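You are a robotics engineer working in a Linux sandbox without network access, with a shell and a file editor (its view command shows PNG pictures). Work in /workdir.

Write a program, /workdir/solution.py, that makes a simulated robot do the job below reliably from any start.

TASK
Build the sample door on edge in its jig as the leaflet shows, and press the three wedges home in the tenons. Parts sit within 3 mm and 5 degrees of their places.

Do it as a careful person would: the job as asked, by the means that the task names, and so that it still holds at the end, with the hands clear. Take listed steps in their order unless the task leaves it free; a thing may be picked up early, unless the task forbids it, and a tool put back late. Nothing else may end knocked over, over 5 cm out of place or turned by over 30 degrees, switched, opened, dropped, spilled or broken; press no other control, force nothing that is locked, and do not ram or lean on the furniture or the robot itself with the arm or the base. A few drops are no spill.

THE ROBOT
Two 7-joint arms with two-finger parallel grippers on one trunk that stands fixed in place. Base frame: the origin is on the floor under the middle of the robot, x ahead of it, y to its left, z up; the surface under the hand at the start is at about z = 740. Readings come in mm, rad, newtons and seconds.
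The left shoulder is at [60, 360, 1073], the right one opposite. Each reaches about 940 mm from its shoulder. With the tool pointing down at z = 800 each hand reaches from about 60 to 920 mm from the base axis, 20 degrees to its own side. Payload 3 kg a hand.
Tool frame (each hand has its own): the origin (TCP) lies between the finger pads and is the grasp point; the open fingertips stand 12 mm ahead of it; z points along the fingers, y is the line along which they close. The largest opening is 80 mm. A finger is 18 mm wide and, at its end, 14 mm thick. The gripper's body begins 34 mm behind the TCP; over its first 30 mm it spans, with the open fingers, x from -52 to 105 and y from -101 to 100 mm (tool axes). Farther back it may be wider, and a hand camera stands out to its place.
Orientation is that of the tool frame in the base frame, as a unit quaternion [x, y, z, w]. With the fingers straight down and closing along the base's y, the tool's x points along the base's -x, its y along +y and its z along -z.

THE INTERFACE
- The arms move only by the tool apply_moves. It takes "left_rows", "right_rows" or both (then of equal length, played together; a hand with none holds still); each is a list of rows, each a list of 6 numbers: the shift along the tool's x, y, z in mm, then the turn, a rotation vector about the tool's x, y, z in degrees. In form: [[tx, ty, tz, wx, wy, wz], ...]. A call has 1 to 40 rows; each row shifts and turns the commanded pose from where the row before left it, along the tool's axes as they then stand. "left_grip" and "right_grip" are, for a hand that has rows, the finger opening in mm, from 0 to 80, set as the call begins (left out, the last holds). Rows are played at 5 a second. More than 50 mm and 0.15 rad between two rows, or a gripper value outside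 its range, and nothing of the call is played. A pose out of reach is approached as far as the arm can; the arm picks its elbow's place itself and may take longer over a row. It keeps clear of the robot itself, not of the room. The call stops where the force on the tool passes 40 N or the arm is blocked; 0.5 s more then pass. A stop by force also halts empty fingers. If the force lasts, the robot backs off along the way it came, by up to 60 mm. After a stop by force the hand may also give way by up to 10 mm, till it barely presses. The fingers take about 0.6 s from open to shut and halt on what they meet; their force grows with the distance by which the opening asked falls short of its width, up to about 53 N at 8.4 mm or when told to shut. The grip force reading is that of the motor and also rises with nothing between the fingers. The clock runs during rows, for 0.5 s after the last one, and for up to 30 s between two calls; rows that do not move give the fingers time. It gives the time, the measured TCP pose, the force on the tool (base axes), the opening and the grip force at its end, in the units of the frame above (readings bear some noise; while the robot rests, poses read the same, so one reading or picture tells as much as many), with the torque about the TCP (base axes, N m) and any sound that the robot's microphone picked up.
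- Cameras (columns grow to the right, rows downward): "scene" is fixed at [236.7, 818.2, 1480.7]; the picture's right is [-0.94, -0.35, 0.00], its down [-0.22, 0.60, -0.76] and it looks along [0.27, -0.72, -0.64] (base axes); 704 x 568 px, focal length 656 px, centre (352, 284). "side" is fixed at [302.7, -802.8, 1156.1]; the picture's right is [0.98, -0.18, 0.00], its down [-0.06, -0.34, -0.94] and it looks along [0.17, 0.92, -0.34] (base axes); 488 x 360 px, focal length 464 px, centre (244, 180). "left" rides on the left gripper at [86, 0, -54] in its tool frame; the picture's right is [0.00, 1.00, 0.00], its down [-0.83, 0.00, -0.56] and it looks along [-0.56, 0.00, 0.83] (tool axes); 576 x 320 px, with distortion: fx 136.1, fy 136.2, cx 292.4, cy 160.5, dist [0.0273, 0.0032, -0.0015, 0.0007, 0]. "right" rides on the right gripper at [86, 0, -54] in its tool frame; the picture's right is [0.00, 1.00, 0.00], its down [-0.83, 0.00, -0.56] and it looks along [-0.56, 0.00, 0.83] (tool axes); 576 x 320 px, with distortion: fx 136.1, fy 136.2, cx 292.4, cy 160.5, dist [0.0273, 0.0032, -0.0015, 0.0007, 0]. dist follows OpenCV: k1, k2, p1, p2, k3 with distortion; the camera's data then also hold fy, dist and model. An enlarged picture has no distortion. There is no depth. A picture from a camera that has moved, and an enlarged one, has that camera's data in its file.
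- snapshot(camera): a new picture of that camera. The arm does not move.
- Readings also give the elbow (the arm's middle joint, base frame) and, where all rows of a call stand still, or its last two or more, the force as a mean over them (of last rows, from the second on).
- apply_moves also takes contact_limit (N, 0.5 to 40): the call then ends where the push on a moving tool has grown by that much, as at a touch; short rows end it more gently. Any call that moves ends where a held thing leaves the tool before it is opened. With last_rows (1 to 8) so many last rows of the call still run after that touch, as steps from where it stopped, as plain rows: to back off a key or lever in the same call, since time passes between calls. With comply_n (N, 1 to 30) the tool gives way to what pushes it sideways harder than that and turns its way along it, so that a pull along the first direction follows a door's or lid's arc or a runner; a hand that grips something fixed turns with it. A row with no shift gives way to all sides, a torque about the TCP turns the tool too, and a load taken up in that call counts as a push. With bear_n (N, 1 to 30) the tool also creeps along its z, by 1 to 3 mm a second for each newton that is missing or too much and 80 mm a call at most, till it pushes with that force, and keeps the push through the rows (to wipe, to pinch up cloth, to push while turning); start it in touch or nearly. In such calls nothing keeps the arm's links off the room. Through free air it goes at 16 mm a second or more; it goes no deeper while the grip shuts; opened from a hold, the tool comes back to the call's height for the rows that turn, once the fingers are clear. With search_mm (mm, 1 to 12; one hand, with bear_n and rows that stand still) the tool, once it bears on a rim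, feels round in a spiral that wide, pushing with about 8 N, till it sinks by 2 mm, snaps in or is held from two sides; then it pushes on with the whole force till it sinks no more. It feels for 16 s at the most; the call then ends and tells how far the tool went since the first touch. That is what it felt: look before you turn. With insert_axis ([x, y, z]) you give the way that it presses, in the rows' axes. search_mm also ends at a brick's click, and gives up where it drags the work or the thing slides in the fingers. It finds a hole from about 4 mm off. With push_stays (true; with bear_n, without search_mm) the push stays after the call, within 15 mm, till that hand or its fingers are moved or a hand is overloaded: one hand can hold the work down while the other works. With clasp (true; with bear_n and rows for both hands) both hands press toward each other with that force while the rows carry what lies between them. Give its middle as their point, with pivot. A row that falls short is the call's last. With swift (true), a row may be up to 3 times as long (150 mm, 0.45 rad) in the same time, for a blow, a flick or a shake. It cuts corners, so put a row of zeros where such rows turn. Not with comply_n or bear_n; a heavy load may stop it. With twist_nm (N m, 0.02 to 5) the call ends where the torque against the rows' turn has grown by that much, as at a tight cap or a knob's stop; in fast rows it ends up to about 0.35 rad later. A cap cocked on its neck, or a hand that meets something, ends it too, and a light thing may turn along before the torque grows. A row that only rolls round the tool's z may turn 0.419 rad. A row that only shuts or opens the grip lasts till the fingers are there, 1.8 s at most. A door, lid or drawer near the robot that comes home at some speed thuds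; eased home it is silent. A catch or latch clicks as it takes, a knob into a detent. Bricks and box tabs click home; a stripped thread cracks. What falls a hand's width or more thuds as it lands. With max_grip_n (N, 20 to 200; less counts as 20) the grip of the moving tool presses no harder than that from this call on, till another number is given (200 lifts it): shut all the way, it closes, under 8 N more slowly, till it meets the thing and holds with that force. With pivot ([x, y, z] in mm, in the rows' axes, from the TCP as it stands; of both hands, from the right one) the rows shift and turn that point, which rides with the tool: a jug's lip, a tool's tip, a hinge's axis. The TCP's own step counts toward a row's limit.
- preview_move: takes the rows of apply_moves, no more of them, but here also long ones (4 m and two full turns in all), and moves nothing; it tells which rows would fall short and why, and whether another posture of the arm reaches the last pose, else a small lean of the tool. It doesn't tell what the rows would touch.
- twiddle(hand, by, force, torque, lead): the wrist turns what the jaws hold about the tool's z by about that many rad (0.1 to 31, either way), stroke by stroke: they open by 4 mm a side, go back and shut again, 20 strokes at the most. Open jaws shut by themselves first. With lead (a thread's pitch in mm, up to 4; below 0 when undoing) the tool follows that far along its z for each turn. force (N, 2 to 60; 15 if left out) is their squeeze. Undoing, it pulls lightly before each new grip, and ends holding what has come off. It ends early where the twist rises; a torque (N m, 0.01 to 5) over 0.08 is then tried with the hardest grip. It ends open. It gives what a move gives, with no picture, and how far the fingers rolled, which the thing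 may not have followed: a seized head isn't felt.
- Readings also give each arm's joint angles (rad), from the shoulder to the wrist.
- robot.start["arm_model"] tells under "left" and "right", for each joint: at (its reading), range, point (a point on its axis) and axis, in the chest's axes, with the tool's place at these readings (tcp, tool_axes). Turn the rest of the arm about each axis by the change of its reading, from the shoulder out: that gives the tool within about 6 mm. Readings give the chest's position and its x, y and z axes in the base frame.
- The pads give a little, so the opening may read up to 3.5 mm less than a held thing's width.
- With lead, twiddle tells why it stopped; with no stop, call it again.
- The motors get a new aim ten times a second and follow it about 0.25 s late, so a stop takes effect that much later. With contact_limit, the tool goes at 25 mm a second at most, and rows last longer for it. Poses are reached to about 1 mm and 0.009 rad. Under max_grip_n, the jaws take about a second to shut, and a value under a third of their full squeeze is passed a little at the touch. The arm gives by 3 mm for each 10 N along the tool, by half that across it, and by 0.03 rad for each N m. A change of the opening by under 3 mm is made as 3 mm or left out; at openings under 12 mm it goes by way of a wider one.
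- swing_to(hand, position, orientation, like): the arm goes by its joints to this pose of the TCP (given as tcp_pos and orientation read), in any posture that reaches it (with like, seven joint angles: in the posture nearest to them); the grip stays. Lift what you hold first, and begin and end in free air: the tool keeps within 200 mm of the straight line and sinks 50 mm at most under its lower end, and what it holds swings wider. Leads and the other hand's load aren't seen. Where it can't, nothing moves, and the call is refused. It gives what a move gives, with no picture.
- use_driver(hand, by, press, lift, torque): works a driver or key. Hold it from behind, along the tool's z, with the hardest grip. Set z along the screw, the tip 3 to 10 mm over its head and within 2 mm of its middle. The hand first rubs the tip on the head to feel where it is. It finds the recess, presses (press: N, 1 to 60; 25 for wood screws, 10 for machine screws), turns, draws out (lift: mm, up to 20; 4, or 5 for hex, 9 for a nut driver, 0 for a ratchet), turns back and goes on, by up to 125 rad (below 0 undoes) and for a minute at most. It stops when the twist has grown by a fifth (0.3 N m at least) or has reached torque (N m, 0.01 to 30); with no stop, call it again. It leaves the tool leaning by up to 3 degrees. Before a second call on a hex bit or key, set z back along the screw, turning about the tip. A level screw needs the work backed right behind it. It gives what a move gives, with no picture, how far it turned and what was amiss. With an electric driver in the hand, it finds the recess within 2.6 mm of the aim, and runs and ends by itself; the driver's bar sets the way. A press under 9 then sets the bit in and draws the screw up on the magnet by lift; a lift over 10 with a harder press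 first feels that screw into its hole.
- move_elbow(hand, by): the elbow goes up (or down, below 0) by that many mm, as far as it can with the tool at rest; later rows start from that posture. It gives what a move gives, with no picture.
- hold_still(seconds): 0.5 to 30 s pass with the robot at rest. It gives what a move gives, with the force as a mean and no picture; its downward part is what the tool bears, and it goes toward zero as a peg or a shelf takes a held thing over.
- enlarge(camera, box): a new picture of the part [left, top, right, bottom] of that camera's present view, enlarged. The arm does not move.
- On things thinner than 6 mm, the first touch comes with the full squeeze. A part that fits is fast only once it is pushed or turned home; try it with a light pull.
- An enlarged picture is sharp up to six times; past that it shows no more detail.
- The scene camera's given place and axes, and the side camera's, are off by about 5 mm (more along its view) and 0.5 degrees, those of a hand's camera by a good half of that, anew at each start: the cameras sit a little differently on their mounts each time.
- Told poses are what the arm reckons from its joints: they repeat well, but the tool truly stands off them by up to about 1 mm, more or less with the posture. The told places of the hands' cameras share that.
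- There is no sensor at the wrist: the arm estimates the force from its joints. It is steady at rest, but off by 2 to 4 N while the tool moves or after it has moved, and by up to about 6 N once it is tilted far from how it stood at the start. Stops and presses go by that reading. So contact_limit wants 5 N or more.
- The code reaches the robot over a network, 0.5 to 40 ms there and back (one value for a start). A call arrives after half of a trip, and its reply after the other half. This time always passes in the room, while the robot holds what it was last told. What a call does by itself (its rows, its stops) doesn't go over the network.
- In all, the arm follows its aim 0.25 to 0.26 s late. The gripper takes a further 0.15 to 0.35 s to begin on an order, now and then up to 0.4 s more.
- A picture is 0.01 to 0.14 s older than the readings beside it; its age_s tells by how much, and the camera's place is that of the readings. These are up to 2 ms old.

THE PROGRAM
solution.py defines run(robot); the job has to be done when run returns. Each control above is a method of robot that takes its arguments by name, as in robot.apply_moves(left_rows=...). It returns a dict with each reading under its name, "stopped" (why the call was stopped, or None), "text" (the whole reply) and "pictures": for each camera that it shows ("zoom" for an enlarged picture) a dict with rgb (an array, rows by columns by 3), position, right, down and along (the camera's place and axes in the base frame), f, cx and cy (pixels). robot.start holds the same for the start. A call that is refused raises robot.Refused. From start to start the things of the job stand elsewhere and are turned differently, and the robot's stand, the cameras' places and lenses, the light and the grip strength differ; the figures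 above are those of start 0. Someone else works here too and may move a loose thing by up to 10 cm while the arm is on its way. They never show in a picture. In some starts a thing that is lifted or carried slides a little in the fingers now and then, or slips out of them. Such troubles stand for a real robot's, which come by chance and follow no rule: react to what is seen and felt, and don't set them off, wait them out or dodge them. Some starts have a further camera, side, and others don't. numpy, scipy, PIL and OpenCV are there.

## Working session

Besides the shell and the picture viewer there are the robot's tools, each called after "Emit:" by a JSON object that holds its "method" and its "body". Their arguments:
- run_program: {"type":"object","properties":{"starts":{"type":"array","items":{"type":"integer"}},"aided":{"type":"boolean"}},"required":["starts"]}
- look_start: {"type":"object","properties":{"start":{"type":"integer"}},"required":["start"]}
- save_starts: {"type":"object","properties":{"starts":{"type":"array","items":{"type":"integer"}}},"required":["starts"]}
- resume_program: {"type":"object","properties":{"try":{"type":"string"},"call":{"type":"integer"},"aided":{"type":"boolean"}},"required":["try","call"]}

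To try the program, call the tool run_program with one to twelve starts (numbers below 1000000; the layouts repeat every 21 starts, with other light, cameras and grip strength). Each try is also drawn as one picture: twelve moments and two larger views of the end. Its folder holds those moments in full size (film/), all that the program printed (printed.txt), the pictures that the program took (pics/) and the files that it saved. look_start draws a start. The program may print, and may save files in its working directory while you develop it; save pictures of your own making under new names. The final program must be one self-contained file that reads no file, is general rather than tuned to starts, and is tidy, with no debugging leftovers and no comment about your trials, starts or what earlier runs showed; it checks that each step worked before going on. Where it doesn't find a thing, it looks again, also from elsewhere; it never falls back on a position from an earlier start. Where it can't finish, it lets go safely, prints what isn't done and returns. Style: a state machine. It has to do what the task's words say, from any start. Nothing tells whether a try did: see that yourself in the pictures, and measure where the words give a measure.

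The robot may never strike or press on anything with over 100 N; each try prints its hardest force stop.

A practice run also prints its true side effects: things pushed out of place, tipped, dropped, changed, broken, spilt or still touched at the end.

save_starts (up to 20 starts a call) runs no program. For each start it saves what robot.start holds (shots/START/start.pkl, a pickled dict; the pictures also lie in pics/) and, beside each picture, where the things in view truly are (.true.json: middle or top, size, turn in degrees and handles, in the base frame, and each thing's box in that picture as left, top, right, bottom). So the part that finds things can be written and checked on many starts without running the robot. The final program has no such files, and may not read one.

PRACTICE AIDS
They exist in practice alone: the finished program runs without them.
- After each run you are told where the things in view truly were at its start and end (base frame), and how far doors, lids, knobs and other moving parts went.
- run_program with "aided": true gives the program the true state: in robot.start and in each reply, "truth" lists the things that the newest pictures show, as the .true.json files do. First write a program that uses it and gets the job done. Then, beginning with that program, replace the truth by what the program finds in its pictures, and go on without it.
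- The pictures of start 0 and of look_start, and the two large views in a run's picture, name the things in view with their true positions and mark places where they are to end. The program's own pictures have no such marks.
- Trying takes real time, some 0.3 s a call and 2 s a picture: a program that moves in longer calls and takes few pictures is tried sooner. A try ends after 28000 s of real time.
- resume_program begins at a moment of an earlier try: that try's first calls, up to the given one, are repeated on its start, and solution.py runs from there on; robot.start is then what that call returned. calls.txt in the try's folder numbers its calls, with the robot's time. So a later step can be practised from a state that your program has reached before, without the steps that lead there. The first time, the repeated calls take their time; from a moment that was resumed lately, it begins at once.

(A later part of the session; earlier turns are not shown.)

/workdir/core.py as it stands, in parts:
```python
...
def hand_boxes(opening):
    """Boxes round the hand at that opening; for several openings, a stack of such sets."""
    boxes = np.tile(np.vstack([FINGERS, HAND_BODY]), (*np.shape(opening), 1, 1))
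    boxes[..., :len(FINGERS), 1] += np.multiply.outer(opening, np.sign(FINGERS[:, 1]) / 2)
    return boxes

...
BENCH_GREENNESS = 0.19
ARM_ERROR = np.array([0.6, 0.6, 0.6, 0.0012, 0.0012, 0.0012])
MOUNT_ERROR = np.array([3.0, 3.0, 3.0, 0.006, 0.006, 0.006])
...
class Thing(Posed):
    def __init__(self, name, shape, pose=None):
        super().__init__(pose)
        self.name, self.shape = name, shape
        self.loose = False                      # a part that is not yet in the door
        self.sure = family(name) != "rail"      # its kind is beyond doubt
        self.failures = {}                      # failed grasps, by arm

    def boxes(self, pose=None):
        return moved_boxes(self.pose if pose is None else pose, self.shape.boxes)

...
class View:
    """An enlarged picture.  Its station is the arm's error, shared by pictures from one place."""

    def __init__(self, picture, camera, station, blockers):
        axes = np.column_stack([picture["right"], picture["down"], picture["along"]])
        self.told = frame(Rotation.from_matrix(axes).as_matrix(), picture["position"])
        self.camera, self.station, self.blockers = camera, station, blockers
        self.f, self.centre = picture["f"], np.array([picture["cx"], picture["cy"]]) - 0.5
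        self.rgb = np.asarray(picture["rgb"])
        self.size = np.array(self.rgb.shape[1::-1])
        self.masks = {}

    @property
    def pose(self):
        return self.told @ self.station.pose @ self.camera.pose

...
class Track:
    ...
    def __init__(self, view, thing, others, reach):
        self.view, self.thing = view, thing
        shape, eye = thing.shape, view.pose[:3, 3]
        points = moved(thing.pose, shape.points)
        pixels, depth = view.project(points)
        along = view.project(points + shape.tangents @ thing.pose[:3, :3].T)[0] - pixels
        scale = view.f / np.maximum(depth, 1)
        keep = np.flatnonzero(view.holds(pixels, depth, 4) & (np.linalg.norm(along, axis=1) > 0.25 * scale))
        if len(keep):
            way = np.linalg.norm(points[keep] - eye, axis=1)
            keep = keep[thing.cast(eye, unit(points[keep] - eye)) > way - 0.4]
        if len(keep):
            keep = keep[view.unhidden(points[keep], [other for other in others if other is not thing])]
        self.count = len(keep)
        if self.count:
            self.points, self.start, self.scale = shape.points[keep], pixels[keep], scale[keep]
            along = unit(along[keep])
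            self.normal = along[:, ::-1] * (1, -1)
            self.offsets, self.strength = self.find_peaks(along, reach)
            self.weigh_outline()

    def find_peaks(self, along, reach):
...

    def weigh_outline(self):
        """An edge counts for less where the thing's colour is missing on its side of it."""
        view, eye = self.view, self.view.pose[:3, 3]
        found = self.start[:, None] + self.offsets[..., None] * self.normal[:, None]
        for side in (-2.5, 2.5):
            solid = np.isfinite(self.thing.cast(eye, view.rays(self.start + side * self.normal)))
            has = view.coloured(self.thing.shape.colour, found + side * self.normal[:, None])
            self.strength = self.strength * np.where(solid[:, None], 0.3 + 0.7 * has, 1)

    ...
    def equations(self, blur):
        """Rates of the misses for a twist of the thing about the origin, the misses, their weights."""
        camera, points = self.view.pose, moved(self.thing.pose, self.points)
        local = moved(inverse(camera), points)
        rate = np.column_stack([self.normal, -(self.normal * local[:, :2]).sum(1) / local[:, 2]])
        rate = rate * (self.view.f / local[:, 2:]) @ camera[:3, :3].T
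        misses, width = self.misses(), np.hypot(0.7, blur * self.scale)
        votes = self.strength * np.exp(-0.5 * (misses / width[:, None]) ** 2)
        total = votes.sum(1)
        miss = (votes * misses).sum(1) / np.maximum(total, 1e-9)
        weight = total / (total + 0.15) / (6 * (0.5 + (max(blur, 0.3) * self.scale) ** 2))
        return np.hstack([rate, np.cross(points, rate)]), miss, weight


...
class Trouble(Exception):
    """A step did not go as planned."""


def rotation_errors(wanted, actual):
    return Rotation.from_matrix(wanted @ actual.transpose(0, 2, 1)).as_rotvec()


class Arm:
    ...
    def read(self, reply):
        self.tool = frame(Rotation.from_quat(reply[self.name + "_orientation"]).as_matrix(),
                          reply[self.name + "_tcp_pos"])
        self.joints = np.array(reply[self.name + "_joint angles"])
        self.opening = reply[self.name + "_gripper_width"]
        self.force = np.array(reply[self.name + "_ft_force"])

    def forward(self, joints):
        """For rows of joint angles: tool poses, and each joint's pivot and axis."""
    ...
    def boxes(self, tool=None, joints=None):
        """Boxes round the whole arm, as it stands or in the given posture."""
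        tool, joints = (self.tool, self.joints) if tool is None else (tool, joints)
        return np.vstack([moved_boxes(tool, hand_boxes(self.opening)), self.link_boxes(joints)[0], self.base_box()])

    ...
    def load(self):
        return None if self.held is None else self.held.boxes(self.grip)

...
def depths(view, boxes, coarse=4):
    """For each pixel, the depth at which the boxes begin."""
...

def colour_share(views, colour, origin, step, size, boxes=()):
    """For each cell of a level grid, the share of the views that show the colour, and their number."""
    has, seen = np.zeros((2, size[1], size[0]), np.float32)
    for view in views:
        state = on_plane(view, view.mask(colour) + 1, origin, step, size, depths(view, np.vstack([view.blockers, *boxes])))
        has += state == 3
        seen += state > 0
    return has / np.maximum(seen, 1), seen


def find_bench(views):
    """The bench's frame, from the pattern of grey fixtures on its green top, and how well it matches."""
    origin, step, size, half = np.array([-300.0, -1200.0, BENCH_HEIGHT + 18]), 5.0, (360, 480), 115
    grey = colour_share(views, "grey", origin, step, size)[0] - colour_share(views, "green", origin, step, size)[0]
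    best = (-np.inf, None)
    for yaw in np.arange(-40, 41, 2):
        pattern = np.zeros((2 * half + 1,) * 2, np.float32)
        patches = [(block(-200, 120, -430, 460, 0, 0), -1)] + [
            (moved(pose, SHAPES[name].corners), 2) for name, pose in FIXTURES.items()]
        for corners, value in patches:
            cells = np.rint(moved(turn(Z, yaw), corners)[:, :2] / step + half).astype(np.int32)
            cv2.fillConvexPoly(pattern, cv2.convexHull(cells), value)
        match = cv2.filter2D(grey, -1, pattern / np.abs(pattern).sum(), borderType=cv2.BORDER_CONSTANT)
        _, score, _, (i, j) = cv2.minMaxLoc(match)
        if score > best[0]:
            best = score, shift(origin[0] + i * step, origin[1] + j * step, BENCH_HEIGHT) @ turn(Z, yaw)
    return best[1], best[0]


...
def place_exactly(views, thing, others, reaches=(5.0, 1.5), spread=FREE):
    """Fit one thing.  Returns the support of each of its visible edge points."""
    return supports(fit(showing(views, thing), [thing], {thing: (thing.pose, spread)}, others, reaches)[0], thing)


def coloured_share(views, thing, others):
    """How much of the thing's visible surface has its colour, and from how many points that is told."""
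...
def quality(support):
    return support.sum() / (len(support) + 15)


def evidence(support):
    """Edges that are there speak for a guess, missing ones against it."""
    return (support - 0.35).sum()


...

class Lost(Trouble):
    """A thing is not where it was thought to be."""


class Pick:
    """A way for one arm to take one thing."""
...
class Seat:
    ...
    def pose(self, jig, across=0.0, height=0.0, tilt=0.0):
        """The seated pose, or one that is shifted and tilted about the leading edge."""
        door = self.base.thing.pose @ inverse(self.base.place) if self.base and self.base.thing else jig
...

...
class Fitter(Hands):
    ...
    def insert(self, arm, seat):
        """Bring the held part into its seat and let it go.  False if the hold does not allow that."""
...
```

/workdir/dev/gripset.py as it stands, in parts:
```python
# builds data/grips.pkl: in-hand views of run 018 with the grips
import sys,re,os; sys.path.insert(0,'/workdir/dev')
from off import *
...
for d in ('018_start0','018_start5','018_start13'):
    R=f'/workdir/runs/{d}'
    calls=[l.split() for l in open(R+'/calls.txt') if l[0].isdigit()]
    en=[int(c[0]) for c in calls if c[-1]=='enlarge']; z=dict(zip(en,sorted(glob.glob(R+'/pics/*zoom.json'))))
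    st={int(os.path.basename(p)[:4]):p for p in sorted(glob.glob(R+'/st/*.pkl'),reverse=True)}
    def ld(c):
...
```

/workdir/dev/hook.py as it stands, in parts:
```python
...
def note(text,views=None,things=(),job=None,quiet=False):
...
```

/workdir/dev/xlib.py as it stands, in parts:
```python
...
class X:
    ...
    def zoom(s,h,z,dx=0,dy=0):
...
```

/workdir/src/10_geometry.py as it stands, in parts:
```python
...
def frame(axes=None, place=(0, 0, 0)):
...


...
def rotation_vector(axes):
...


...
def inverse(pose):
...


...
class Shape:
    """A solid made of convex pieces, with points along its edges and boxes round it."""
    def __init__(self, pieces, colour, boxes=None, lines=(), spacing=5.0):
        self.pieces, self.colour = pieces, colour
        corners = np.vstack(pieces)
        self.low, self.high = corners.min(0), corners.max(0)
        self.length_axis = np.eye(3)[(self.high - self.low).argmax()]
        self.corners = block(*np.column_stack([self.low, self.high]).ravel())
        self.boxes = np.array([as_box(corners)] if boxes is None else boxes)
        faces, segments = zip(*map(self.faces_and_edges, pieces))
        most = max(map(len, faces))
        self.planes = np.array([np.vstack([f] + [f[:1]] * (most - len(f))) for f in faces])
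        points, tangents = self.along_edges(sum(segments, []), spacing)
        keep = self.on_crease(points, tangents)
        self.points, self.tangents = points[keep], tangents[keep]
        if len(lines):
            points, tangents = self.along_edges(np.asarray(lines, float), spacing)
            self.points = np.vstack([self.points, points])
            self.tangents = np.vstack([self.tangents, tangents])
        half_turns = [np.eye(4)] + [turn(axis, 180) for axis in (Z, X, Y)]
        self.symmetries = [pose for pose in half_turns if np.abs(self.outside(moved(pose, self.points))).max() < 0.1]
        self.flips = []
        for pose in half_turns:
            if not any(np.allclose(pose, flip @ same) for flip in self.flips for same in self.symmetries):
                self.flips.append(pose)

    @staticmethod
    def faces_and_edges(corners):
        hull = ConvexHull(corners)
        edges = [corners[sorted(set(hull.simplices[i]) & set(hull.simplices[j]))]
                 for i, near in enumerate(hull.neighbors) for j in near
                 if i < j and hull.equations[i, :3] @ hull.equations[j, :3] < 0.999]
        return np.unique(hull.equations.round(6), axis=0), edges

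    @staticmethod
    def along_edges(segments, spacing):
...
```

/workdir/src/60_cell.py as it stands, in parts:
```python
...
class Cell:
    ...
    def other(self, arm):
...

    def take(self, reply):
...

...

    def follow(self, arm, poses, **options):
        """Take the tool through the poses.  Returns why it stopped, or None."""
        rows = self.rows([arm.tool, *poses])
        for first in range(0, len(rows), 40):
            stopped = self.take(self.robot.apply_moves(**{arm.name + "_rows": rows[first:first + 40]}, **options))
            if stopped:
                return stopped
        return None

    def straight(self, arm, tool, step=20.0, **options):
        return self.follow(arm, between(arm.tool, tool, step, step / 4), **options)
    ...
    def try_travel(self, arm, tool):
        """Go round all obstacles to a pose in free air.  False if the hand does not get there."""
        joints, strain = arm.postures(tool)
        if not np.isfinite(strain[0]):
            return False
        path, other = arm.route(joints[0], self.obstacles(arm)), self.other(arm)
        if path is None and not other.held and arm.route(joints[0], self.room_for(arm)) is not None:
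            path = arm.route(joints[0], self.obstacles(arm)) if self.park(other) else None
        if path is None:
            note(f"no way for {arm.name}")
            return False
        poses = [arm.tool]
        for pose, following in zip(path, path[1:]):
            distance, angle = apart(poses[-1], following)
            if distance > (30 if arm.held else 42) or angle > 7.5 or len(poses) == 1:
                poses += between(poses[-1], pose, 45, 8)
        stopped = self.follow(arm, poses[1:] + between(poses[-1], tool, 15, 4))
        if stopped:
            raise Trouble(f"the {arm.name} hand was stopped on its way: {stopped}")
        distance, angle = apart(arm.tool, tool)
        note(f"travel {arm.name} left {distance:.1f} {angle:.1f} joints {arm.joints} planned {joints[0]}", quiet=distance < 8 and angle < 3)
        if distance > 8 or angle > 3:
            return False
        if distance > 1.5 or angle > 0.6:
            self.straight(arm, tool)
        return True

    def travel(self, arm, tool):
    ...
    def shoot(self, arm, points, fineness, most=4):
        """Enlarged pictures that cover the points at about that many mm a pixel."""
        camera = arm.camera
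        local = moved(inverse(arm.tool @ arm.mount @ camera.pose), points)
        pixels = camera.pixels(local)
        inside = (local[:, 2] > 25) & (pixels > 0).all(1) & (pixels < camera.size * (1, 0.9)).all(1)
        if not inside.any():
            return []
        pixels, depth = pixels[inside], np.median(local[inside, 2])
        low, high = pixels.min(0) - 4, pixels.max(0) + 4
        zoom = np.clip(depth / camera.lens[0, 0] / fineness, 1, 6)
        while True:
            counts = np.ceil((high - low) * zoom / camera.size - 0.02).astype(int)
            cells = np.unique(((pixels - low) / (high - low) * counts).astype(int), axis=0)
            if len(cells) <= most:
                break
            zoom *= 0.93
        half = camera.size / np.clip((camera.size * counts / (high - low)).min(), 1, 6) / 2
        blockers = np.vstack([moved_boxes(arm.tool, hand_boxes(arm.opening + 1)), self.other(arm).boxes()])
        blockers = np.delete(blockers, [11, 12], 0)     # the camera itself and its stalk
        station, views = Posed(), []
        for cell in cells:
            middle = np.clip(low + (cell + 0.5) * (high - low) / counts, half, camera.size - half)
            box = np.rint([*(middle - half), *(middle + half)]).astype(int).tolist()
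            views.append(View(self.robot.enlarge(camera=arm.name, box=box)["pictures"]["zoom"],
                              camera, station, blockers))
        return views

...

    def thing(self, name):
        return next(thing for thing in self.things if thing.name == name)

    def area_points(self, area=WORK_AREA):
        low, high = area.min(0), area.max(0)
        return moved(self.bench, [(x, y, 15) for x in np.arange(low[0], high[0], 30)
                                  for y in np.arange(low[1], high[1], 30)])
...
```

```bash
cd /workdir && cat > dev/mount.py <<'E'
import sys,glob,os,json,pickle,numpy as np
sys.path.insert(0,'/workdir'); import core; from core import *
np.set_printoptions(precision=2,suppress=True,linewidth=200)
for run in sys.argv[1:]:
    d='/workdir/runs/'+run
    calls=[l.split() for l in open(d+'/calls.txt')]
    en=[int(c[0]) for c in calls if c[3]=='enlarge']
    zs=sorted(glob.glob(d+'/pics/*zoom.json'))
    print(run,len(en),len(zs))
    for p in sorted(glob.glob(d+'/st/*.pkl')):
        n=int(os.path.basename(p)[:4])
        if n in en and len(os.path.basename(p))==8:
            j=pickle.load(open(p,'rb')); z=json.load(open(zs[en.index(n)]))
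            told=frame(Rotation.from_matrix(np.column_stack([z['right'],z['down'],z['along']])).as_matrix(),z['position'])
            a=min(j.arms,key=lambda a:np.linalg.norm((a.tool@a.mount)[:3,3]-told[:3,3]))
            m=inverse(a.tool)@told
            e=inverse(a.tool)@told@inverse(a.mount)
            print(n,a.name,'mount',m[:3,3],'rot',np.degrees(rotation_vector(m[:3,:3]@a.mount[:3,:3].T)),'tcp diff',e[:3,3],'x',a.tool[:3,0],'z',a.tool[:3,2])
    for a in j.arms: print(a.name,a.mount[:3].ravel().round(4).tolist())
E
OMP_NUM_THREADS=1 python dev/mount.py 018_start0 018_start5
```

```text
018_start0 347 347
46 right mount [ 86.64   0.18 -55.2 ] rot [ 0.03  0.04 -0.1 ] tcp diff [ 0.26  0.89 -0.06] x [-0.94 -0.34 -0.  ] z [-0.11  0.32 -0.94]
70 right mount [ 86.7    0.53 -54.69] rot [ 0.08 -0.09 -0.05] tcp diff [0.2  1.12 0.24] x [-0.08 -1.   -0.01] z [-0.01  0.01 -1.  ]
83 right mount [ 86.75  -0.17 -55.11] rot [ 0.1  -0.07  0.04] tcp diff [ 0.26  0.26 -0.14] x [-0.5  -0.87 -0.01] z [ 0.3  -0.17 -0.94]
96 left mount [ 86.43  -0.73 -54.21] rot [-0.06  0.07  0.02] tcp diff [-0.55 -0.49  0.31] x [-0.48  0.88 -0.  ] z [-0. -0. -1.]
119 right mount [ 86.97   0.53 -54.39] rot [ 0.03 -0.03 -0.05] tcp diff [0.53 1.16 0.64] x [-0.89 -0.4   0.21] z [-0.44  0.86 -0.25]
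132 right mount [ 86.5   -0.61 -54.83] rot [-0.   -0.03  0.  ] tcp diff [ 0.05 -0.02  0.21] x [-0.91 -0.33 -0.26] z [ 0.24  0.09 -0.97]
145 left mount [ 85.64   0.45 -54.24] rot [ 0.2  -0.19 -0.06] tcp diff [-1.59  0.57 -0.1 ] x [ 0.85 -0.52 -0.  ] z [-0. -0. -1.]
166 right mount [ 87.09  -0.39 -54.57] rot [ 0.02  0.02 -0.09] tcp diff [0.7  0.32 0.54] x [-0.61 -0.04  0.79] z [-0.6   0.67 -0.44]
180 right mount [ 86.73  -0.07 -54.6 ] rot [-0.   -0.02  0.1 ] tcp diff [0.29 0.37 0.44] x [-0.5  -0.87 -0.  ] z [ 0.3  -0.17 -0.94]
192 left mount [ 86.5    0.61 -54.46] rot [ 0.06 -0.04 -0.05] tcp diff [-0.59  0.85 -0.1 ] x [-0.19 -0.95  0.26] z [-0.05 -0.25 -0.97]
213 right mount [ 86.09  -0.69 -54.69] rot [ 0.14  0.08 -0.05] tcp diff [-0.25 -0.16  0.51] x [0.48 0.78 0.4 ] z [-0.64  0.62 -0.45]
227 right mount [ 87.12   0.4  -54.78] rot [ 0.08 -0.18  0.03] tcp diff [0.53 0.86 0.02] x [-0.5  -0.87  0.  ] z [ 0.29 -0.17 -0.94]
238 right mount [ 86.51   0.67 -54.81] rot [ 0.06 -0.13  0.  ] tcp diff [-0.02  1.19  0.07] x [ 0.   -1.   -0.01] z [ 0.    0.01 -1.  ]
252 right mount [ 86.65  -0.25 -54.95] rot [-0.02 -0.08 -0.01] tcp diff [0.15 0.37 0.  ] x [-0.91 -0.33 -0.26] z [ 0.25  0.08 -0.97]
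264 right mount [ 86.59   0.74 -55.19] rot [ 0.13 -0.06  0.04] tcp diff [ 0.12  1.14 -0.21] x [ 0.   -1.   -0.01] z [ 0.    0.01 -1.  ]
279 right mount [ 86.7   -0.05 -55.21] rot [ 0.02 -0.1  -0.03] tcp diff [ 0.19  0.56 -0.28] x [-0.5  -0.87 -0.  ] z [ 0.3  -0.17 -0.94]
289 right mount [ 86.65   0.34 -54.86] rot [ 0.07 -0.16 -0.05] tcp diff [ 0.09  0.94 -0.02] x [ 0. -1.  0.] z [ 0. -0. -1.]
304 right mount [ 86.61  -0.14 -55.02] rot [-0.08 -0.03  0.08] tcp diff [0.16 0.4  0.01] x [-0.91 -0.33 -0.26] z [ 0.25  0.09 -0.96]
314 right mount [ 86.31   0.59 -55.31] rot [ 0.13 -0.12 -0.03] tcp diff [-0.22  1.09 -0.42] x [-0.   -1.   -0.01] z [-0.    0.01 -1.  ]
329 right mount [ 86.74  -0.11 -55.03] rot [ 0.05 -0.07 -0.05] tcp diff [ 0.25  0.5  -0.07] x [-0.5  -0.87 -0.01] z [ 0.3  -0.17 -0.94]
342 left mount [ 85.97  -1.03 -54.58] rot [0.04 0.06 0.  ] tcp diff [-1.02 -0.85 -0.08] x [0.01 1.   0.02] z [-0.01  0.02 -1.  ]
358 left mount [ 86.75  -0.12 -54.81] rot [0.   0.03 0.02] tcp diff [-0.27  0.08 -0.34] x [-0.91  0.33 -0.26] z [ 0.25 -0.09 -0.96]
369 left mount [ 86.05  -0.6  -54.15] rot [0.18 0.11 0.02] tcp diff [-0.9  -0.58  0.43] x [0. 1. 0.] z [-0.01  0.   -1.  ]
384 left mount [ 86.3   -0.25 -54.8 ] rot [0.05 0.07 0.08] tcp diff [-0.68 -0.19 -0.26] x [-0.5   0.87 -0.  ] z [ 0.29  0.17 -0.94]
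399 right mount [ 86.95   0.56 -55.27] rot [ 0.2  -0.13  0.07] tcp diff [ 0.4   0.86 -0.39] x [ 0.14 -0.99  0.  ] z [ 0. -0. -1.]
414 right mount [ 86.25  -0.54 -55.26] rot [-0.04 -0.03 -0.  ] tcp diff [-0.19  0.09 -0.23] x [-0.91 -0.33 -0.25] z [ 0.24  0.09 -0.97]
425 left mount [ 86.02  -0.79 -54.63] rot [0.19 0.08 0.05] tcp diff [-0.96 -0.82 -0.09] x [ 0.  1. -0.] z [ 0. -0. -1.]
440 left mount [ 85.77  -0.41 -54.79] rot [0.06 0.15 0.09] tcp diff [-1.14 -0.38 -0.15] x [-0.01  1.    0.06] z [ 0.21  0.07 -0.97]
453 right mount [ 87.07  -0.87 -54.44] rot [0.07 0.09 0.01] tcp diff [ 0.75 -0.37  0.77] x [ 0.28 -0.03  0.96] z [-0.19  0.98  0.09]
460 right mount [ 87.08  -0.59 -54.07] rot [ 0.15 -0.01 -0.04] tcp diff [ 0.65 -0.08  0.99] x [-0.01  0.16  0.99] z [-0.56  0.82 -0.14]
465 right mount [ 87.09  -0.53 -53.99] rot [ 0.15 -0.01 -0.04] tcp diff [ 0.66 -0.03  1.07] x [-0.01  0.16  0.99] z [-0.56  0.82 -0.14]
476 left mount [ 86.38  -0.53 -54.5 ] rot [0.16 0.   0.15] tcp diff [-0.66 -0.69 -0.07] x [-0.45  0.55 -0.7 ] z [ 0.34 -0.62 -0.71]
549 right mount [ 86.97   0.26 -55.01] rot [-0.01 -0.13 -0.05] tcp diff [ 0.43  0.94 -0.14] x [-0.5  -0.86  0.  ] z [ 0. -0. -1.]
560 left mount [ 86.19  -0.41 -54.39] rot [0.09 0.04 0.08] tcp diff [-0.83 -0.4   0.08] x [0.   1.   0.01] z [ 0.    0.01 -1.  ]
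576 left mount [ 86.53  -0.56 -54.64] rot [0.08 0.1  0.09] tcp diff [-0.43 -0.55 -0.08] x [-0.5   0.87  0.  ] z [ 0.29  0.17 -0.94]
585 left mount [ 86.38   0.78 -54.58] rot [ 0.05 -0.08  0.02] tcp diff [-0.74  0.92 -0.27] x [ 0. -1.  0.] z [-0. -0. -1.]
643 left mount [ 86.1   -0.56 -54.31] rot [ 0.18  0.08 -0.01] tcp diff [-0.87 -0.51  0.23] x [-0.  1. -0.] z [ 0.01  0.   -1.  ]
701 left mount [ 86.07  -0.47 -54.27] rot [0.19 0.08 0.03] tcp diff [-0.91 -0.47  0.27] x [ 0.  1. -0.] z [ 0. -0. -1.]
754 left mount [ 86.03  -0.97 -54.54] rot [ 0.17  0.05 -0.08] tcp diff [-0.97 -0.79 -0.04] x [ 0.01  1.   -0.01] z [ 0.01 -0.01 -1.  ]
825 right mount [ 86.76  -0.01 -54.95] rot [-0.02 -0.06  0.07] tcp diff [0.28 0.5  0.03] x [-0.5  -0.86 -0.  ] z [ 0.  0. -1.]
left [-0.0002, -0.8272, -0.5619, 87.0489, 1.0, -0.0011, 0.0013, -0.2228, -0.0017, -0.5619, 0.8272, -54.4218]
right [-0.0, -0.827, -0.5622, 86.4166, 1.0, -0.0009, 0.0014, -0.5859, -0.0017, -0.5621, 0.827, -55.0741]
018_start5 170 170
45 right mount [ 87.36  -0.86 -55.59] rot [-0.22 -0.1   0.15] tcp diff [ 0.44 -0.22 -0.68] x [-0.74 -0.62 -0.26] z [ 0.2   0.16 -0.97]
81 right mount [ 87.17   0.38 -55.32] rot [ 0.07 -0.17  0.05] tcp diff [ 0.19  0.91 -0.5 ] x [-0.42 -0.9   0.05] z [-0.12 -0.   -0.99]
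139 right mount [ 86.4   -0.59 -55.37] rot [-0.07 -0.03  0.02] tcp diff [-0.45  0.12 -0.35] x [-0.74 -0.62 -0.26] z [ 0.2   0.17 -0.96]
151 right mount [ 86.63   0.43 -55.51] rot [ 0.13 -0.18  0.03] tcp diff [-0.36  0.92 -0.71] x [-0.05 -1.   -0.  ] z [-0.01  0.   -1.  ]
169 right mount [ 86.73   0.64 -55.14] rot [ 0.12 -0.17  0.03] tcp diff [-0.25  1.14 -0.33] x [-0.04 -1.    0.  ] z [ 0. -0. -1.]
184 left mount [ 87.34   0.13 -54.2 ] rot [-0.07 -0.08 -0.04] tcp diff [-0.08  0.6   0.11] x [-0.67 -0.66  0.35] z [ 0.01 -0.47 -0.88]
197 left mount [ 86.71  -0.46 -54.46] rot [0.09 0.1  0.04] tcp diff [-0.53 -0.27  0.15] x [-0.5   0.87  0.01] z [ 0.3   0.17 -0.94]
209 left mount [ 86.18  -1.   -54.48] rot [ 0.12  0.02 -0.01] tcp diff [-1.13 -0.75  0.01] x [0.1 1.  0. ] z [-0.01  0.   -1.  ]
230 right mount [ 86.85   0.14 -54.85] rot [ 0.06  0.   -0.01] tcp diff [0.03 0.77 0.23] x [-0.91 -0.08  0.41] z [-0.29  0.83 -0.48]
244 right mount [ 86.78  -0.29 -55.61] rot [ 0.02  0.03 -0.09] tcp diff [-0.01  0.48 -0.49] x [-0.74 -0.61 -0.26] z [ 0.2   0.17 -0.96]
258 left mount [ 86.14  -0.87 -54.45] rot [0.09 0.03 0.06] tcp diff [-1.16 -0.72  0.05] x [-0.  1.  0.] z [ 0.11  0.   -0.99]
280 right mount [ 87.15   0.34 -54.99] rot [ 0.03  0.03 -0.01] tcp diff [0.36 1.   0.12] x [-0.89 -0.04  0.45] z [-0.28  0.83 -0.49]
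293 right mount [ 86.46  -0.33 -55.25] rot [-0.03  0.05  0.02] tcp diff [-0.32  0.35 -0.11] x [-0.91 -0.33 -0.26] z [ 0.25  0.08 -0.96]
327 right mount [ 86.56   0.1  -55.78] rot [ 0.02 -0.05 -0.02] tcp diff [-0.3   0.78 -0.79] x [-0.74 -0.62 -0.26] z [ 0.2   0.17 -0.97]
361 right mount [ 87.21  -0.45 -55.82] rot [-0.05 -0.03 -0.04] tcp diff [ 0.36  0.33 -0.8 ] x [-0.74 -0.62 -0.26] z [ 0.2   0.17 -0.97]
left [-0.0001, -0.8268, -0.5625, 87.3336, 1.0, -0.0011, 0.0014, -0.3406, -0.0018, -0.5625, 0.8268, -54.4474]
right [0.0, -0.8269, -0.5623, 86.816, 1.0, -0.001, 0.0015, -0.6671, -0.0018, -0.5623, 0.8269, -55.0741]
```

```bash
cd /workdir && grep -h "line_up" runs/018_start0/log.txt runs/018_start5/log.txt | sed 's/ [0-9]*s r[0-9]* c[0-9]*\]/]/; s/  */ /g; s/#.*//' | head -24; cat dev/off.py
```

```text
[75] line_up hinge stile 0.0 right error [ 0.88 0.03 -0.77 -0.01 -0.07 0.07] 
[123] line_up end rail -132.0 right error [ 0.4 -0.19 0.54 -0.01 -0.01 0.07] 
[171] line_up lock rail 0.0 right error [ 0.6 -1.03 -0.01 -0.04 0.01 -0.02] 
[218] line_up end rail 132.0 right error [ 0.47 -1.19 0.16 -0.06 0.04 -0.04] 
[243] line_up red board -66.0 right error [-0.08 -2.04 -0.45 -0.23 0.03 -0.07] 
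[270] line_up red board 66.0 right error [ 0.08 -1.19 0.15 -0.06 -0.01 0.06] 
[295] line_up white board -66.0 right error [ 0.04 -1.92 -0.42 -0.23 0.05 -0.07] 
[320] line_up white board 66.0 right error [-0.29 -0.97 0.04 -0.03 -0. 0.06] 
[348] line_up red board 66.0 left error [ 0.98 1.98 -0.55 0.42 -0.08 0.12] 
[375] line_up red board -66.0 left error [-0.02 0.09 0.23 0.09 -0.01 0.1 ] 
[405] line_up lock stile 0.0 right error [ 0.38 -0.89 -0.14 0.02 0.02 0.07] 
[429] line_up wedge 132.0 left error [-0.07 1.62 -0.15 0.29 0. 0.15] 
[437] line_up wedge 132.0 left error [ 0.32 1.46 -0.31 0.25 -0.03 0.13] 
[440] line_up wedge 132.0 left error [ 0.49 1.36 -0.57 0.28 -0.06 0.16] 
[564] line_up wedge 132.0 left error [ 0.34 1.74 0.06 0.28 -0.04 0.14] 
[567] line_up wedge 132.0 left error [ 0.57 1.17 -0.48 0.28 -0.05 0.21] 
[590] line_up wedge 0.0 left error [ 0.67 1.37 -0.51 0.4 -0. 0.11] 
[599] line_up wedge 0.0 left error [ 0.58 1.72 -0.84 0.45 0.02 0.15] 
[608] line_up wedge 0.0 left error [ 0.19 0.85 -0.91 0.24 0.02 0.13] 
[617] line_up wedge 0.0 left error [ 0.59 1.82 -1.21 0.42 0.06 0.08] 
[626] line_up wedge 0.0 left error [ 0.6 1.83 -1.28 0.42 0.05 0.13] 
[635] line_up wedge 0.0 left error [ 0.31 0.26 -1.42 0.12 0.07 0.06] 
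[648] line_up wedge 0.0 left error [ 0.54 1.57 -1.33 0.4 0.07 0.11] 
[657] line_up wedge 0.0 left error [ 0.5 1.65 -1.44 0.46 0.05 0.11] 
# offline access to pickled jobs
import sys,glob,pickle,time
sys.path.insert(0,'/workdir'); sys.dont_write_bytecode=True
import numpy as np, core
from core import *
np.set_printoptions(precision=2,suppress=True,linewidth=200)
core.note=lambda t,**k: print(t)
class Dummy:
    class Refused(Exception): pass
def load(run,call):
    p=glob.glob(f'/workdir/runs/{int(run):03d}_*/st/{int(call):04d}.pkl')[0]
    j=pickle.load(open(p,'rb')); j.robot=Dummy()
    for t in j.things: t.shape=core.SHAPES[t.name]
    return j
import json,cv2
def pic(run,n):
    d=glob.glob(f'/workdir/runs/{int(run):03d}_*/pics/{int(n):03d}_*.json')[0]
    p=json.load(open(d)); p['rgb']=cv2.imread(d[:-4]+'png')[...,::-1].copy(); return p
def draw(views,things,out='/tmp/a.png',k=2):
    ims=[]
    for v in views:
        im=cv2.resize(v.rgb,None,fx=k,fy=k,interpolation=cv2.INTER_CUBIC)
        for th in things:
            t=Track(v,th,things,1.0)
            if t.count:
                for p,q in zip(v.project(moved(th.pose,t.points))[0],t.support()):
                    cv2.circle(im,tuple(np.rint((p+.5)*k-.5).astype(int).tolist()),1,(0,255,255) if q>.4 else (255,0,255),-1)
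        ims.append(im)
    cv2.imwrite(out,np.vstack(ims)[...,::-1])
```

```bash
cd /workdir && ls -lt dev /tmp/*.py 2>/dev/null | head -30; cat dev/gripset.py
```

```text
-rw-r--r-- 1 agent agent  715 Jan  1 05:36 /tmp/t.py
-rw-r--r-- 1 agent agent  722 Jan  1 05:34 /tmp/u.py

dev:
total 120
-rw-r--r-- 1 agent agent 1146 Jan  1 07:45 mount.py
-rw-r--r-- 1 agent agent 1794 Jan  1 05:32 gripset.py
-rwxr-xr-x 1 agent agent  496 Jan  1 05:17 lg.sh
drwxr-xr-x 2 agent agent 4096 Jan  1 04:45 __pycache__
-rw-r--r-- 1 agent agent 3326 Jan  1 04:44 hook.py
-rw-r--r-- 1 agent agent 1230 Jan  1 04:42 off.py
-rwxr-xr-x 1 agent agent  399 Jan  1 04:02 mk.sh
-rw-r--r-- 1 agent agent  959 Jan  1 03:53 t11.py
-rw-r--r-- 1 agent agent 1158 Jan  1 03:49 t9.py
-rw-r--r-- 1 agent agent  271 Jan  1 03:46 t10.py
-rw-r--r-- 1 agent agent 2307 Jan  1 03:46 dv.py
-rw-r--r-- 1 agent agent  522 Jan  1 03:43 t8.py
-rw-r--r-- 1 agent agent 1224 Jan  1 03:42 t7.py
-rw-r--r-- 1 agent agent 1289 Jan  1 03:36 t6.py
-rw-r--r-- 1 agent agent  529 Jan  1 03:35 t5.py
-rw-r--r-- 1 agent agent  423 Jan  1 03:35 t4.py
-rw-r--r-- 1 agent agent  258 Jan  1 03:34 t3.py
-rw-r--r-- 1 agent agent  296 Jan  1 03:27 t2.py
-rw-r--r-- 1 agent agent  848 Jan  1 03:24 t1.py
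-rw-r--r-- 1 agent agent 1334 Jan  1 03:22 D.json
-rw-r--r-- 1 agent agent 1573 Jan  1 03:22 dims2.py
-rw-r--r-- 1 agent agent 2462 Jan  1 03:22 pmodels.py
-rw-r--r-- 1 agent agent 2717 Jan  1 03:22 dims.py
-rw-r--r-- 1 agent agent 8292 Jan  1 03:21 state.pkl
-rw-r--r-- 1 agent agent 1532 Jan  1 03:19 colors.py
# builds data/grips.pkl: in-hand views of run 018 with the grips
import sys,re,os; sys.path.insert(0,'/workdir/dev')
from off import *
out=[]
for d in ('018_start0','018_start5','018_start13'):
    R=f'/workdir/runs/{d}'
    calls=[l.split() for l in open(R+'/calls.txt') if l[0].isdigit()]
    en=[int(c[0]) for c in calls if c[-1]=='enlarge']; z=dict(zip(en,sorted(glob.glob(R+'/pics/*zoom.json'))))
    st={int(os.path.basename(p)[:4]):p for p in sorted(glob.glob(R+'/st/*.pkl'),reverse=True)}
    def ld(c):
        j=pickle.load(open(st[c],'rb'))
        for t in j.things: t.shape=core.SHAPES[t.name]
        return j
    for l in open(R+'/log.txt'):
        m=re.match(r'\[(\d+) .*\] grip (.*) q (\S+) .* opening (\S+) ',l)
        if not m: continue
        n=int(m[1]); name=m[2]
        if name=='wedge' and n not in (425,429,560,564,585,590,599): continue
        if name=='wedge':
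            c=max(c for c in (414,549,576) if c<n); st[c]=R+f'/st/{c:04d}fetch.pkl'; j=ld(c); arm=j.task.arm; grip=inverse(j.task.grasp.holds); th=j.task.thing
        else:
            c=max(c for c in st if c<=n); j=ld(c); arm=next((a for a in j.arms if a.held),None)
            if arm is None: print('skip',d,n); continue
            grip=arm.grip; th=arm.held
        views=[]; k=n
        while k in z:
            p=json.load(open(z[k])); p['rgb']=cv2.imread(z[k][:-4]+'png')[...,::-1].copy(); views.append(p); k-=1
        v=View(views[0],arm.camera,Posed(),None); tool=v.told@inverse(arm.mount)
        bl=np.delete(moved_boxes(tool,hand_boxes(float(m[4])+1)),[11,12],0)
        out.append(dict(tag=f'{d[4:]}:{n}',name=name,pics=views,camera=arm.camera,blockers=bl,tool=tool,grip=grip,q=float(m[3]),opening=float(m[4])))
pickle.dump(out,open('/workdir/data/grips.pkl','wb')); print(len(out))
```

```bash
cd /workdir && grep -h "left the\|snap\|click\|thud" runs/018_*/log.txt | sed 's/ [0-9]*s r[0-9]* c[0-9]*\]/]/; s/  */ /g' | cut -c1-260 | head -12; grep -h "\] check" runs/018_start0/log.txt runs/017_start12/log.txt | sed 's/ [0-9]*s r[0-9]* c[0-9]*\]/]/; s/  */ /g' | awk '{n=substr($1,2)+0; if(n==180||n==252||n==414||n==576||n>800)print}' | head -50
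```

```text
[570] > apply_moves heard: snap stops so far: 1, the hardest at 42 N |snap
[104] > apply_moves stopped in row 3 (right hand): the held thing left the tool; the commanded pose is now the measured one |None
[104] TROUBLE the right hand was stopped as it rose: stopped in row 3 (right hand): the held thing left the tool; the commanded pose is now the measured one
[180] check hinge stile 0.0 q 0.80 n 222 colour 1.00 87 off [ 0.06 -0.13 0.13 -0.18 -0.05 0.03]
[180] check end rail -132.0 q 0.83 n 351 colour 1.00 126 off [ 0.37 -0.34 0.57 0.26 0.08 -0.24]
[180] check lock rail 0.0 q 0.09 n 389 colour 0.12 100 off [-0.65 0.7 1.85 0.4 -0.44 0.02]
[252] check hinge stile 0.0 q 0.65 n 154 colour 1.00 95 off [ 0.12 -0.07 0.02 0.07 -0. 0.06]
[252] check end rail -132.0 q 0.80 n 277 colour 1.00 86 off [ 0.5 -0.19 0.56 0.3 0.14 -0.07]
[252] check lock rail 0.0 q 0.10 n 215 colour 0.14 90 off [-1.86 -0.07 0.21 0.22 -0.28 0.05]
[252] check end rail 132.0 q 0.69 n 201 colour 1.00 81 off [-0.06 0.35 0.47 -0.28 0.18 0.1 ]
[252] check red board -66.0 q 0.72 n 140 colour 0.86 66 off [-0. -0.16 0.67 0.03 -0.03 -0.02]
[414] check hinge stile 0.0 q 0.54 n 115 colour 1.00 58 off [ 0.06 -0.05 0.12 0.03 -0.04 0. ]
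[414] check end rail -132.0 q 0.64 n 148 colour 1.00 72 off [ 0.25 -0.12 0.94 0.41 0.1 -0.06]
[414] check lock rail 0.0 q 0.15 n 136 colour 0.22 79 off [-0.09 0.24 0.93 0.29 0.09 -0.01]
[414] check end rail 132.0 q 0.59 n 152 colour 1.00 72 off [-0.17 0.01 0.84 -0.14 0.1 0.04]
[414] check red board 66.0 q 0.47 n 34 colour 1.00 36 off [ 0. -0.07 0.23 0.01 0. 0. ]
[414] check red board -66.0 q 0.51 n 46 colour 1.00 48 off [ 0. -0.11 0.35 0.01 0.03 0.04]
[414] check white board 66.0 q 0.39 n 36 colour 1.00 38 off [ 0. -0.17 1.11 0.2 0.12 0.15]
[414] check white board -66.0 q 0.50 n 35 colour 0.94 48 off [-0.01 -0.18 1.6 0.38 -0.3 -0.34]
[414] check red board 66.0 q 0.70 n 37 colour 1.00 27 off [ 0. -0.24 0.95 -0.03 0.06 0.07]
[414] check red board -66.0 q 0.71 n 45 colour 1.00 34 off [ 0. -0.17 0.64 -0.02 0.07 0.07]
[414] check lock stile 0.0 q 0.76 n 228 colour 0.95 119 off [-0. -1.15 0.19 -0.02 0.03 0.02]
[576] check hinge stile 0.0 q 0.51 n 148 colour 1.00 78 off [ 0.14 0.12 0.1 0.1 -0. -0.08]
[576] check end rail -132.0 q 0.61 n 172 colour 1.00 89 off [ 0.52 0.07 0.36 0.6 -0.16 -0.31]
[576] check lock rail 0.0 q 0.21 n 228 colour 0.30 82 off [-0.43 0.25 0.65 0.13 0.01 0.1 ]
[576] check end rail 132.0 q 0.57 n 192 colour 1.00 78 off [ 0.01 0.17 1.04 -0.2 0.04 0.04]
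[576] check red board 66.0 q 0.59 n 55 colour 0.98 59 off [-0. -0.11 0.33 0.01 -0.04 -0.05]
[576] check red board -66.0 q 0.58 n 55 colour 0.95 58 off [ 0. -0.05 0.16 0.01 0.01 0.02]
[576] check white board 66.0 q 0.46 n 52 colour 1.00 53 off [ 0. -0.19 1.42 0.37 0.12 0.16]
[576] check white board -66.0 q 0.57 n 59 colour 0.97 61 off [-0.01 -0.19 1.45 0.38 -0.3 -0.37]
[576] check red board 66.0 q 0.62 n 25 colour 1.00 34 off [-0. -0.32 1.13 -0.03 -0.06 -0.06]
[576] check red board -66.0 q 0.65 n 28 colour 1.00 41 off [-0. -0.22 0.79 -0.02 -0.05 -0.05]
[576] check lock stile 0.0 q 0.74 n 251 colour 0.91 138 off [ 0.25 -1.3 0.16 -0.23 -0. -0.08]
[576] check wedge 132.0 q 0.52 n 69 colour 1.00 15 off [-0.16 -0.3 1.2 0.08 -0.04 0.04]
[825] check hinge stile 0.0 q 0.53 n 1239 colour 0.98 745 off [-0.61 -0.34 0.61 -0.04 -0.05 0.07]
[825] check end rail -132.0 q 0.64 n 1063 colour 0.99 630 off [-0.92 -1.16 0.31 0.53 -0.07 0.1 ]
[825] check lock rail 0.0 q 0.24 n 1278 colour 0.38 573 off [ 1. -1.03 -0.94 0.52 0.09 -0.25]
[825] check end rail 132.0 q 0.64 n 1184 colour 0.99 683 off [ 0.73 1.27 0.69 -0.4 -0. 0.1 ]
[825] check red board 66.0 q 0.30 n 399 colour 0.77 341 off [-0.17 -0.82 4.39 0.83 0.04 0.01]
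[825] check red board -66.0 q 0.41 n 290 colour 0.85 314 off [ 0.07 -0.96 3.35 0.69 0.12 -0.2 ]
[825] check white board 66.0 q 0.41 n 359 colour 0.55 346 off [-0.8 -1.47 0.46 0.27 -0.08 0.37]
[825] check white board -66.0 q 0.43 n 333 colour 0.64 313 off [ 0.24 -2.07 0.37 0.37 -0.24 -0.7 ]
[825] check red board 66.0 q 0.70 n 212 colour 0.88 155 off [-0. -1.02 0.81 -0.13 -0.19 0.14]
[825] check red board -66.0 q 0.73 n 185 colour 0.80 167 off [ 0.1 -1.35 0.65 -0.14 -0.18 0. ]
[825] check lock stile 0.0 q 0.72 n 1373 colour 0.95 799 off [-0.83 -1.91 0.43 0.11 -0.02 -0. ]
[825] check wedge 132.0 q 0.62 n 291 colour 0.97 52 off [-0.68 -1.84 0.58 0.2 -0.02 -0.09]
```

```bash
cd /workdir && cp -r src src_ctx5 && python - <<'E'
import re
def sub(path, old, new, count=1):
    s=open(path).read()
    assert s.count(old)>=1, (path, old[:60])
    assert count!=1 or s.count(old)==1, ('many',path,old[:60])
    open(path,'w').write(s.replace(old,new))
G,V,A,F,C,H,D,J=['src/'+n+'.py' for n in '10_geometry 30_vision 40_arm 50_finding 60_cell 70_hands 80_door 90_job'.split()]

# geometry: outline
sub(G,"""        self.pieces, self.colour = pieces, colour
""","""        self.pieces, self.colour, self.point_weight = pieces, colour, min(spacing / 5, 1)
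""")
sub(G,"""    @staticmethod
    def faces_and_edges(corners):""","""    @functools.cached_property
    def outline(self):
        \"\"\"The same solid without its colour, which is hard to tell in the shade of a hand.\"\"\"
        return Shape(self.pieces, None, self.boxes, spacing=max(2, (self.high - self.low).max() / 60))

    @staticmethod
    def faces_and_edges(corners):""")

# vision
sub(V,"ARM_ERROR = np.array([0.6, 0.6, 0.6, 0.0012, 0.0012, 0.0012])","ARM_ERROR = np.array([0.7, 0.7, 0.7, 0.002, 0.002, 0.002])")
sub(V,"""        self.failures = {}                      # failed grasps, by arm
""","""        self.failures = 0                       # attempts to get it from where it lies
""")
sub(V,"""    \"\"\"An enlarged picture.  Its station is the arm's error, shared by pictures from one place.\"\"\"

    def __init__(self, picture, camera, station, blockers):
        axes = np.column_stack([picture["right"], picture["down"], picture["along"]])
        self.told = frame(Rotation.from_matrix(axes).as_matrix(), picture["position"])
        self.camera, self.station, self.blockers = camera, station, blockers
""","""    \"\"\"An enlarged picture from the pose that the arm tells.

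    Its station is the arm's error, shared by pictures from one place; the blockers are boxes round the robot.
    \"\"\"

    def __init__(self, picture, told, camera, station, blockers):
        self.told, self.camera, self.station, self.blockers = told, camera, station, blockers
""")
sub(V,"""            self.weigh_outline()
""","""            if shape.colour:
                self.weigh_by_colour()
""")
sub(V,"def weigh_outline(self):","def weigh_by_colour(self):")
sub(V,"""        return np.hstack([rate, np.cross(points, rate)]), miss, weight
""","""        return np.hstack([rate, np.cross(points, rate)]), miss, weight * self.thing.shape.point_weight
""")

# finding
sub(F,"def colour_share(views, colour, origin, step, size, boxes=()):\n    \"\"\"For each cell of a level grid, the share of the views that show the colour, and their number.\"\"\"",
      "def colour_share(views, colour, origin, step, size):\n    \"\"\"For each cell of a level grid, the share of the views that show the colour.\"\"\"")
sub(F,"depths(view, np.vstack([view.blockers, *boxes])))\n        has","depths(view, view.blockers))\n        has")
sub(F,"return has / np.maximum(seen, 1), seen","return has / np.maximum(seen, 1)")
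sub(F,'colour_share(views, "grey", origin, step, size)[0] - colour_share(views, "green", origin, step, size)[0]','colour_share(views, "grey", origin, step, size) - colour_share(views, "green", origin, step, size)')
sub(F,"""def evidence(support):""","""def look_for(views, thing, pose, others, spread, reaches=(6.0, 3.0, 1.2)):
    \"\"\"Fit the thing's outline from that pose on.  Returns how well edges and colour bear it out, and its pose.\"\"\"
    seen = Thing(thing.name, thing.shape.outline, pose)
    value = quality(place_exactly(views, seen, others, reaches, spread))
    return value * coloured_share(views, Thing(thing.name, thing.shape, seen.pose), others)[0], seen.pose


def evidence(support):""")

# cell
sub(C,"""    def follow(self, arm, poses, **options):
        \"\"\"Take the tool through the poses.  Returns why it stopped, or None.\"\"\"
        rows = self.rows([arm.tool, *poses])
        for first in range(0, len(rows), 40):
            stopped = self.take(self.robot.apply_moves(**{arm.name + "_rows": rows[first:first + 40]}, **options))
            if stopped:
""","""    def follow(self, arm, poses, **options):
        \"\"\"Take the tool through the poses.  Returns why it stopped, or None.\"\"\"
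        rows = self.rows([arm.tool, *poses])
        for first in range(0, len(rows), 40):
            stopped = self.take(self.robot.apply_moves(**{arm.name + "_rows": rows[first:first + 40]}, **options))
            if arm.held and (arm.opening < 3 or "left the tool" in str(stopped)):
                thing, arm.held = arm.held, None
                raise Lost(f"the {thing.name} has left the fingers")
            if stopped:
""")
sub(C,"""        if distance > 1.5 or angle > 0.6:
            self.straight(arm, tool)
        return True
""","""        sunk = -np.diff(arm.forward([joints[0], arm.joints])[1][:, 3, 2])[0]
        if sunk > 20:
            self.take(self.robot.move_elbow(hand=arm.name, by=float(sunk)))
            note(f"elbow {arm.name} up {sunk:.0f} joints {arm.joints} planned {joints[0]}", quiet=True)
        if distance > 1.5 or angle > 0.6:
            self.straight(arm, tool)
        return True
""")
sub(C,"hand_boxes(arm.opening + 1)), self.other(arm).boxes()])","hand_boxes(arm.opening - 1.5)), self.other(arm).boxes()])")
sub(C,"""            views.append(View(self.robot.enlarge(camera=arm.name, box=box)["pictures"]["zoom"],
                              camera, station, blockers))
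""","""            picture = self.robot.enlarge(camera=arm.name, box=box)["pictures"]["zoom"]
            views.append(View(picture, arm.tool @ arm.mount, camera, station, blockers))
""")
sub(C,"""    def thing(self, name):
        return next(thing for thing in self.things if thing.name == name)
""","""    def thing(self, name):
        return next(thing for thing in self.things if thing.name == name)

    def all_but(self, thing):
        return [other for other in self.things if other is not thing]
""")
sub(A,'''    """A step did not go as planned."""
''','''    """A step did not go as planned."""


class Lost(Trouble):
    """A thing is not where it was thought to be."""
''')
sub(H,'''class Lost(Trouble):
    """A thing is not where it was thought to be."""


''','')
E
grep -n "keep_off\|hiding=" src/*.py; python - <<'E'
import pickle,sys
sys.path.insert(0,'/workdir')
g=pickle.load(open('/workdir/data/grips.pkl','rb')); print(len(g),[ (x['name'],len(x['pics'])) for x in g])
E
```

```text
src/60_cell.py:157:    def aim(self, arm, target, eyes, wanted=None, hiding=(), keep_off=()):
src/60_cell.py:164:        obstacles, ranked = np.vstack([self.obstacles(arm), *keep_off]), []
71 [('hinge stile', 3), ('hinge stile', 3), ('end rail', 2), ('end rail', 2), ('end rail', 2), ('lock rail', 2), ('lock rail', 2), ('lock rail', 3), ('end rail', 2), ('end rail', 2), ('end rail', 3), ('red board', 2), ('red board', 3), ('red board', 2), ('red board', 3), ('white board', 2), ('white board', 3), ('white board', 2), ('white board', 3), ('red board', 2), ('red board', 3), ('red board', 2), ('red board', 3), ('lock stile', 3), ('lock stile', 4), ('wedge', 1), ('wedge', 2), ('wedge', 1), ('wedge', 2), ('wedge', 1), ('wedge', 3), ('wedge', 3), ('end rail', 2), ('lock stile', 3), ('hinge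 stile', 3), ('hinge stile', 2), ('hinge stile', 3), ('lock rail', 2), ('lock rail', 2), ('lock rail', 3), ('end rail', 2), ('end rail', 2), ('end rail', 2), ('end rail', 2), ('hinge stile', 3), ('hinge stile', 3), ('lock rail', 2), ('lock rail', 2), ('lock rail', 3), ('lock rail', 2), ('end rail', 2), ('end rail', 2), ('end rail', 2), ('end rail', 2), ('end rail', 3), ('red board', 2), ('red board', 3), ('red board', 2), ('red board', 3), ('white board', 2), ('white board', 3), ('white board', 2), ('white board', 3), ('red board', 2), ('red board', 3), ('red board', 2), ('red board', 3), ('red board', 3), ('lock stile', 3), ('lock stile', 6), ('lock stile', 9)]
```

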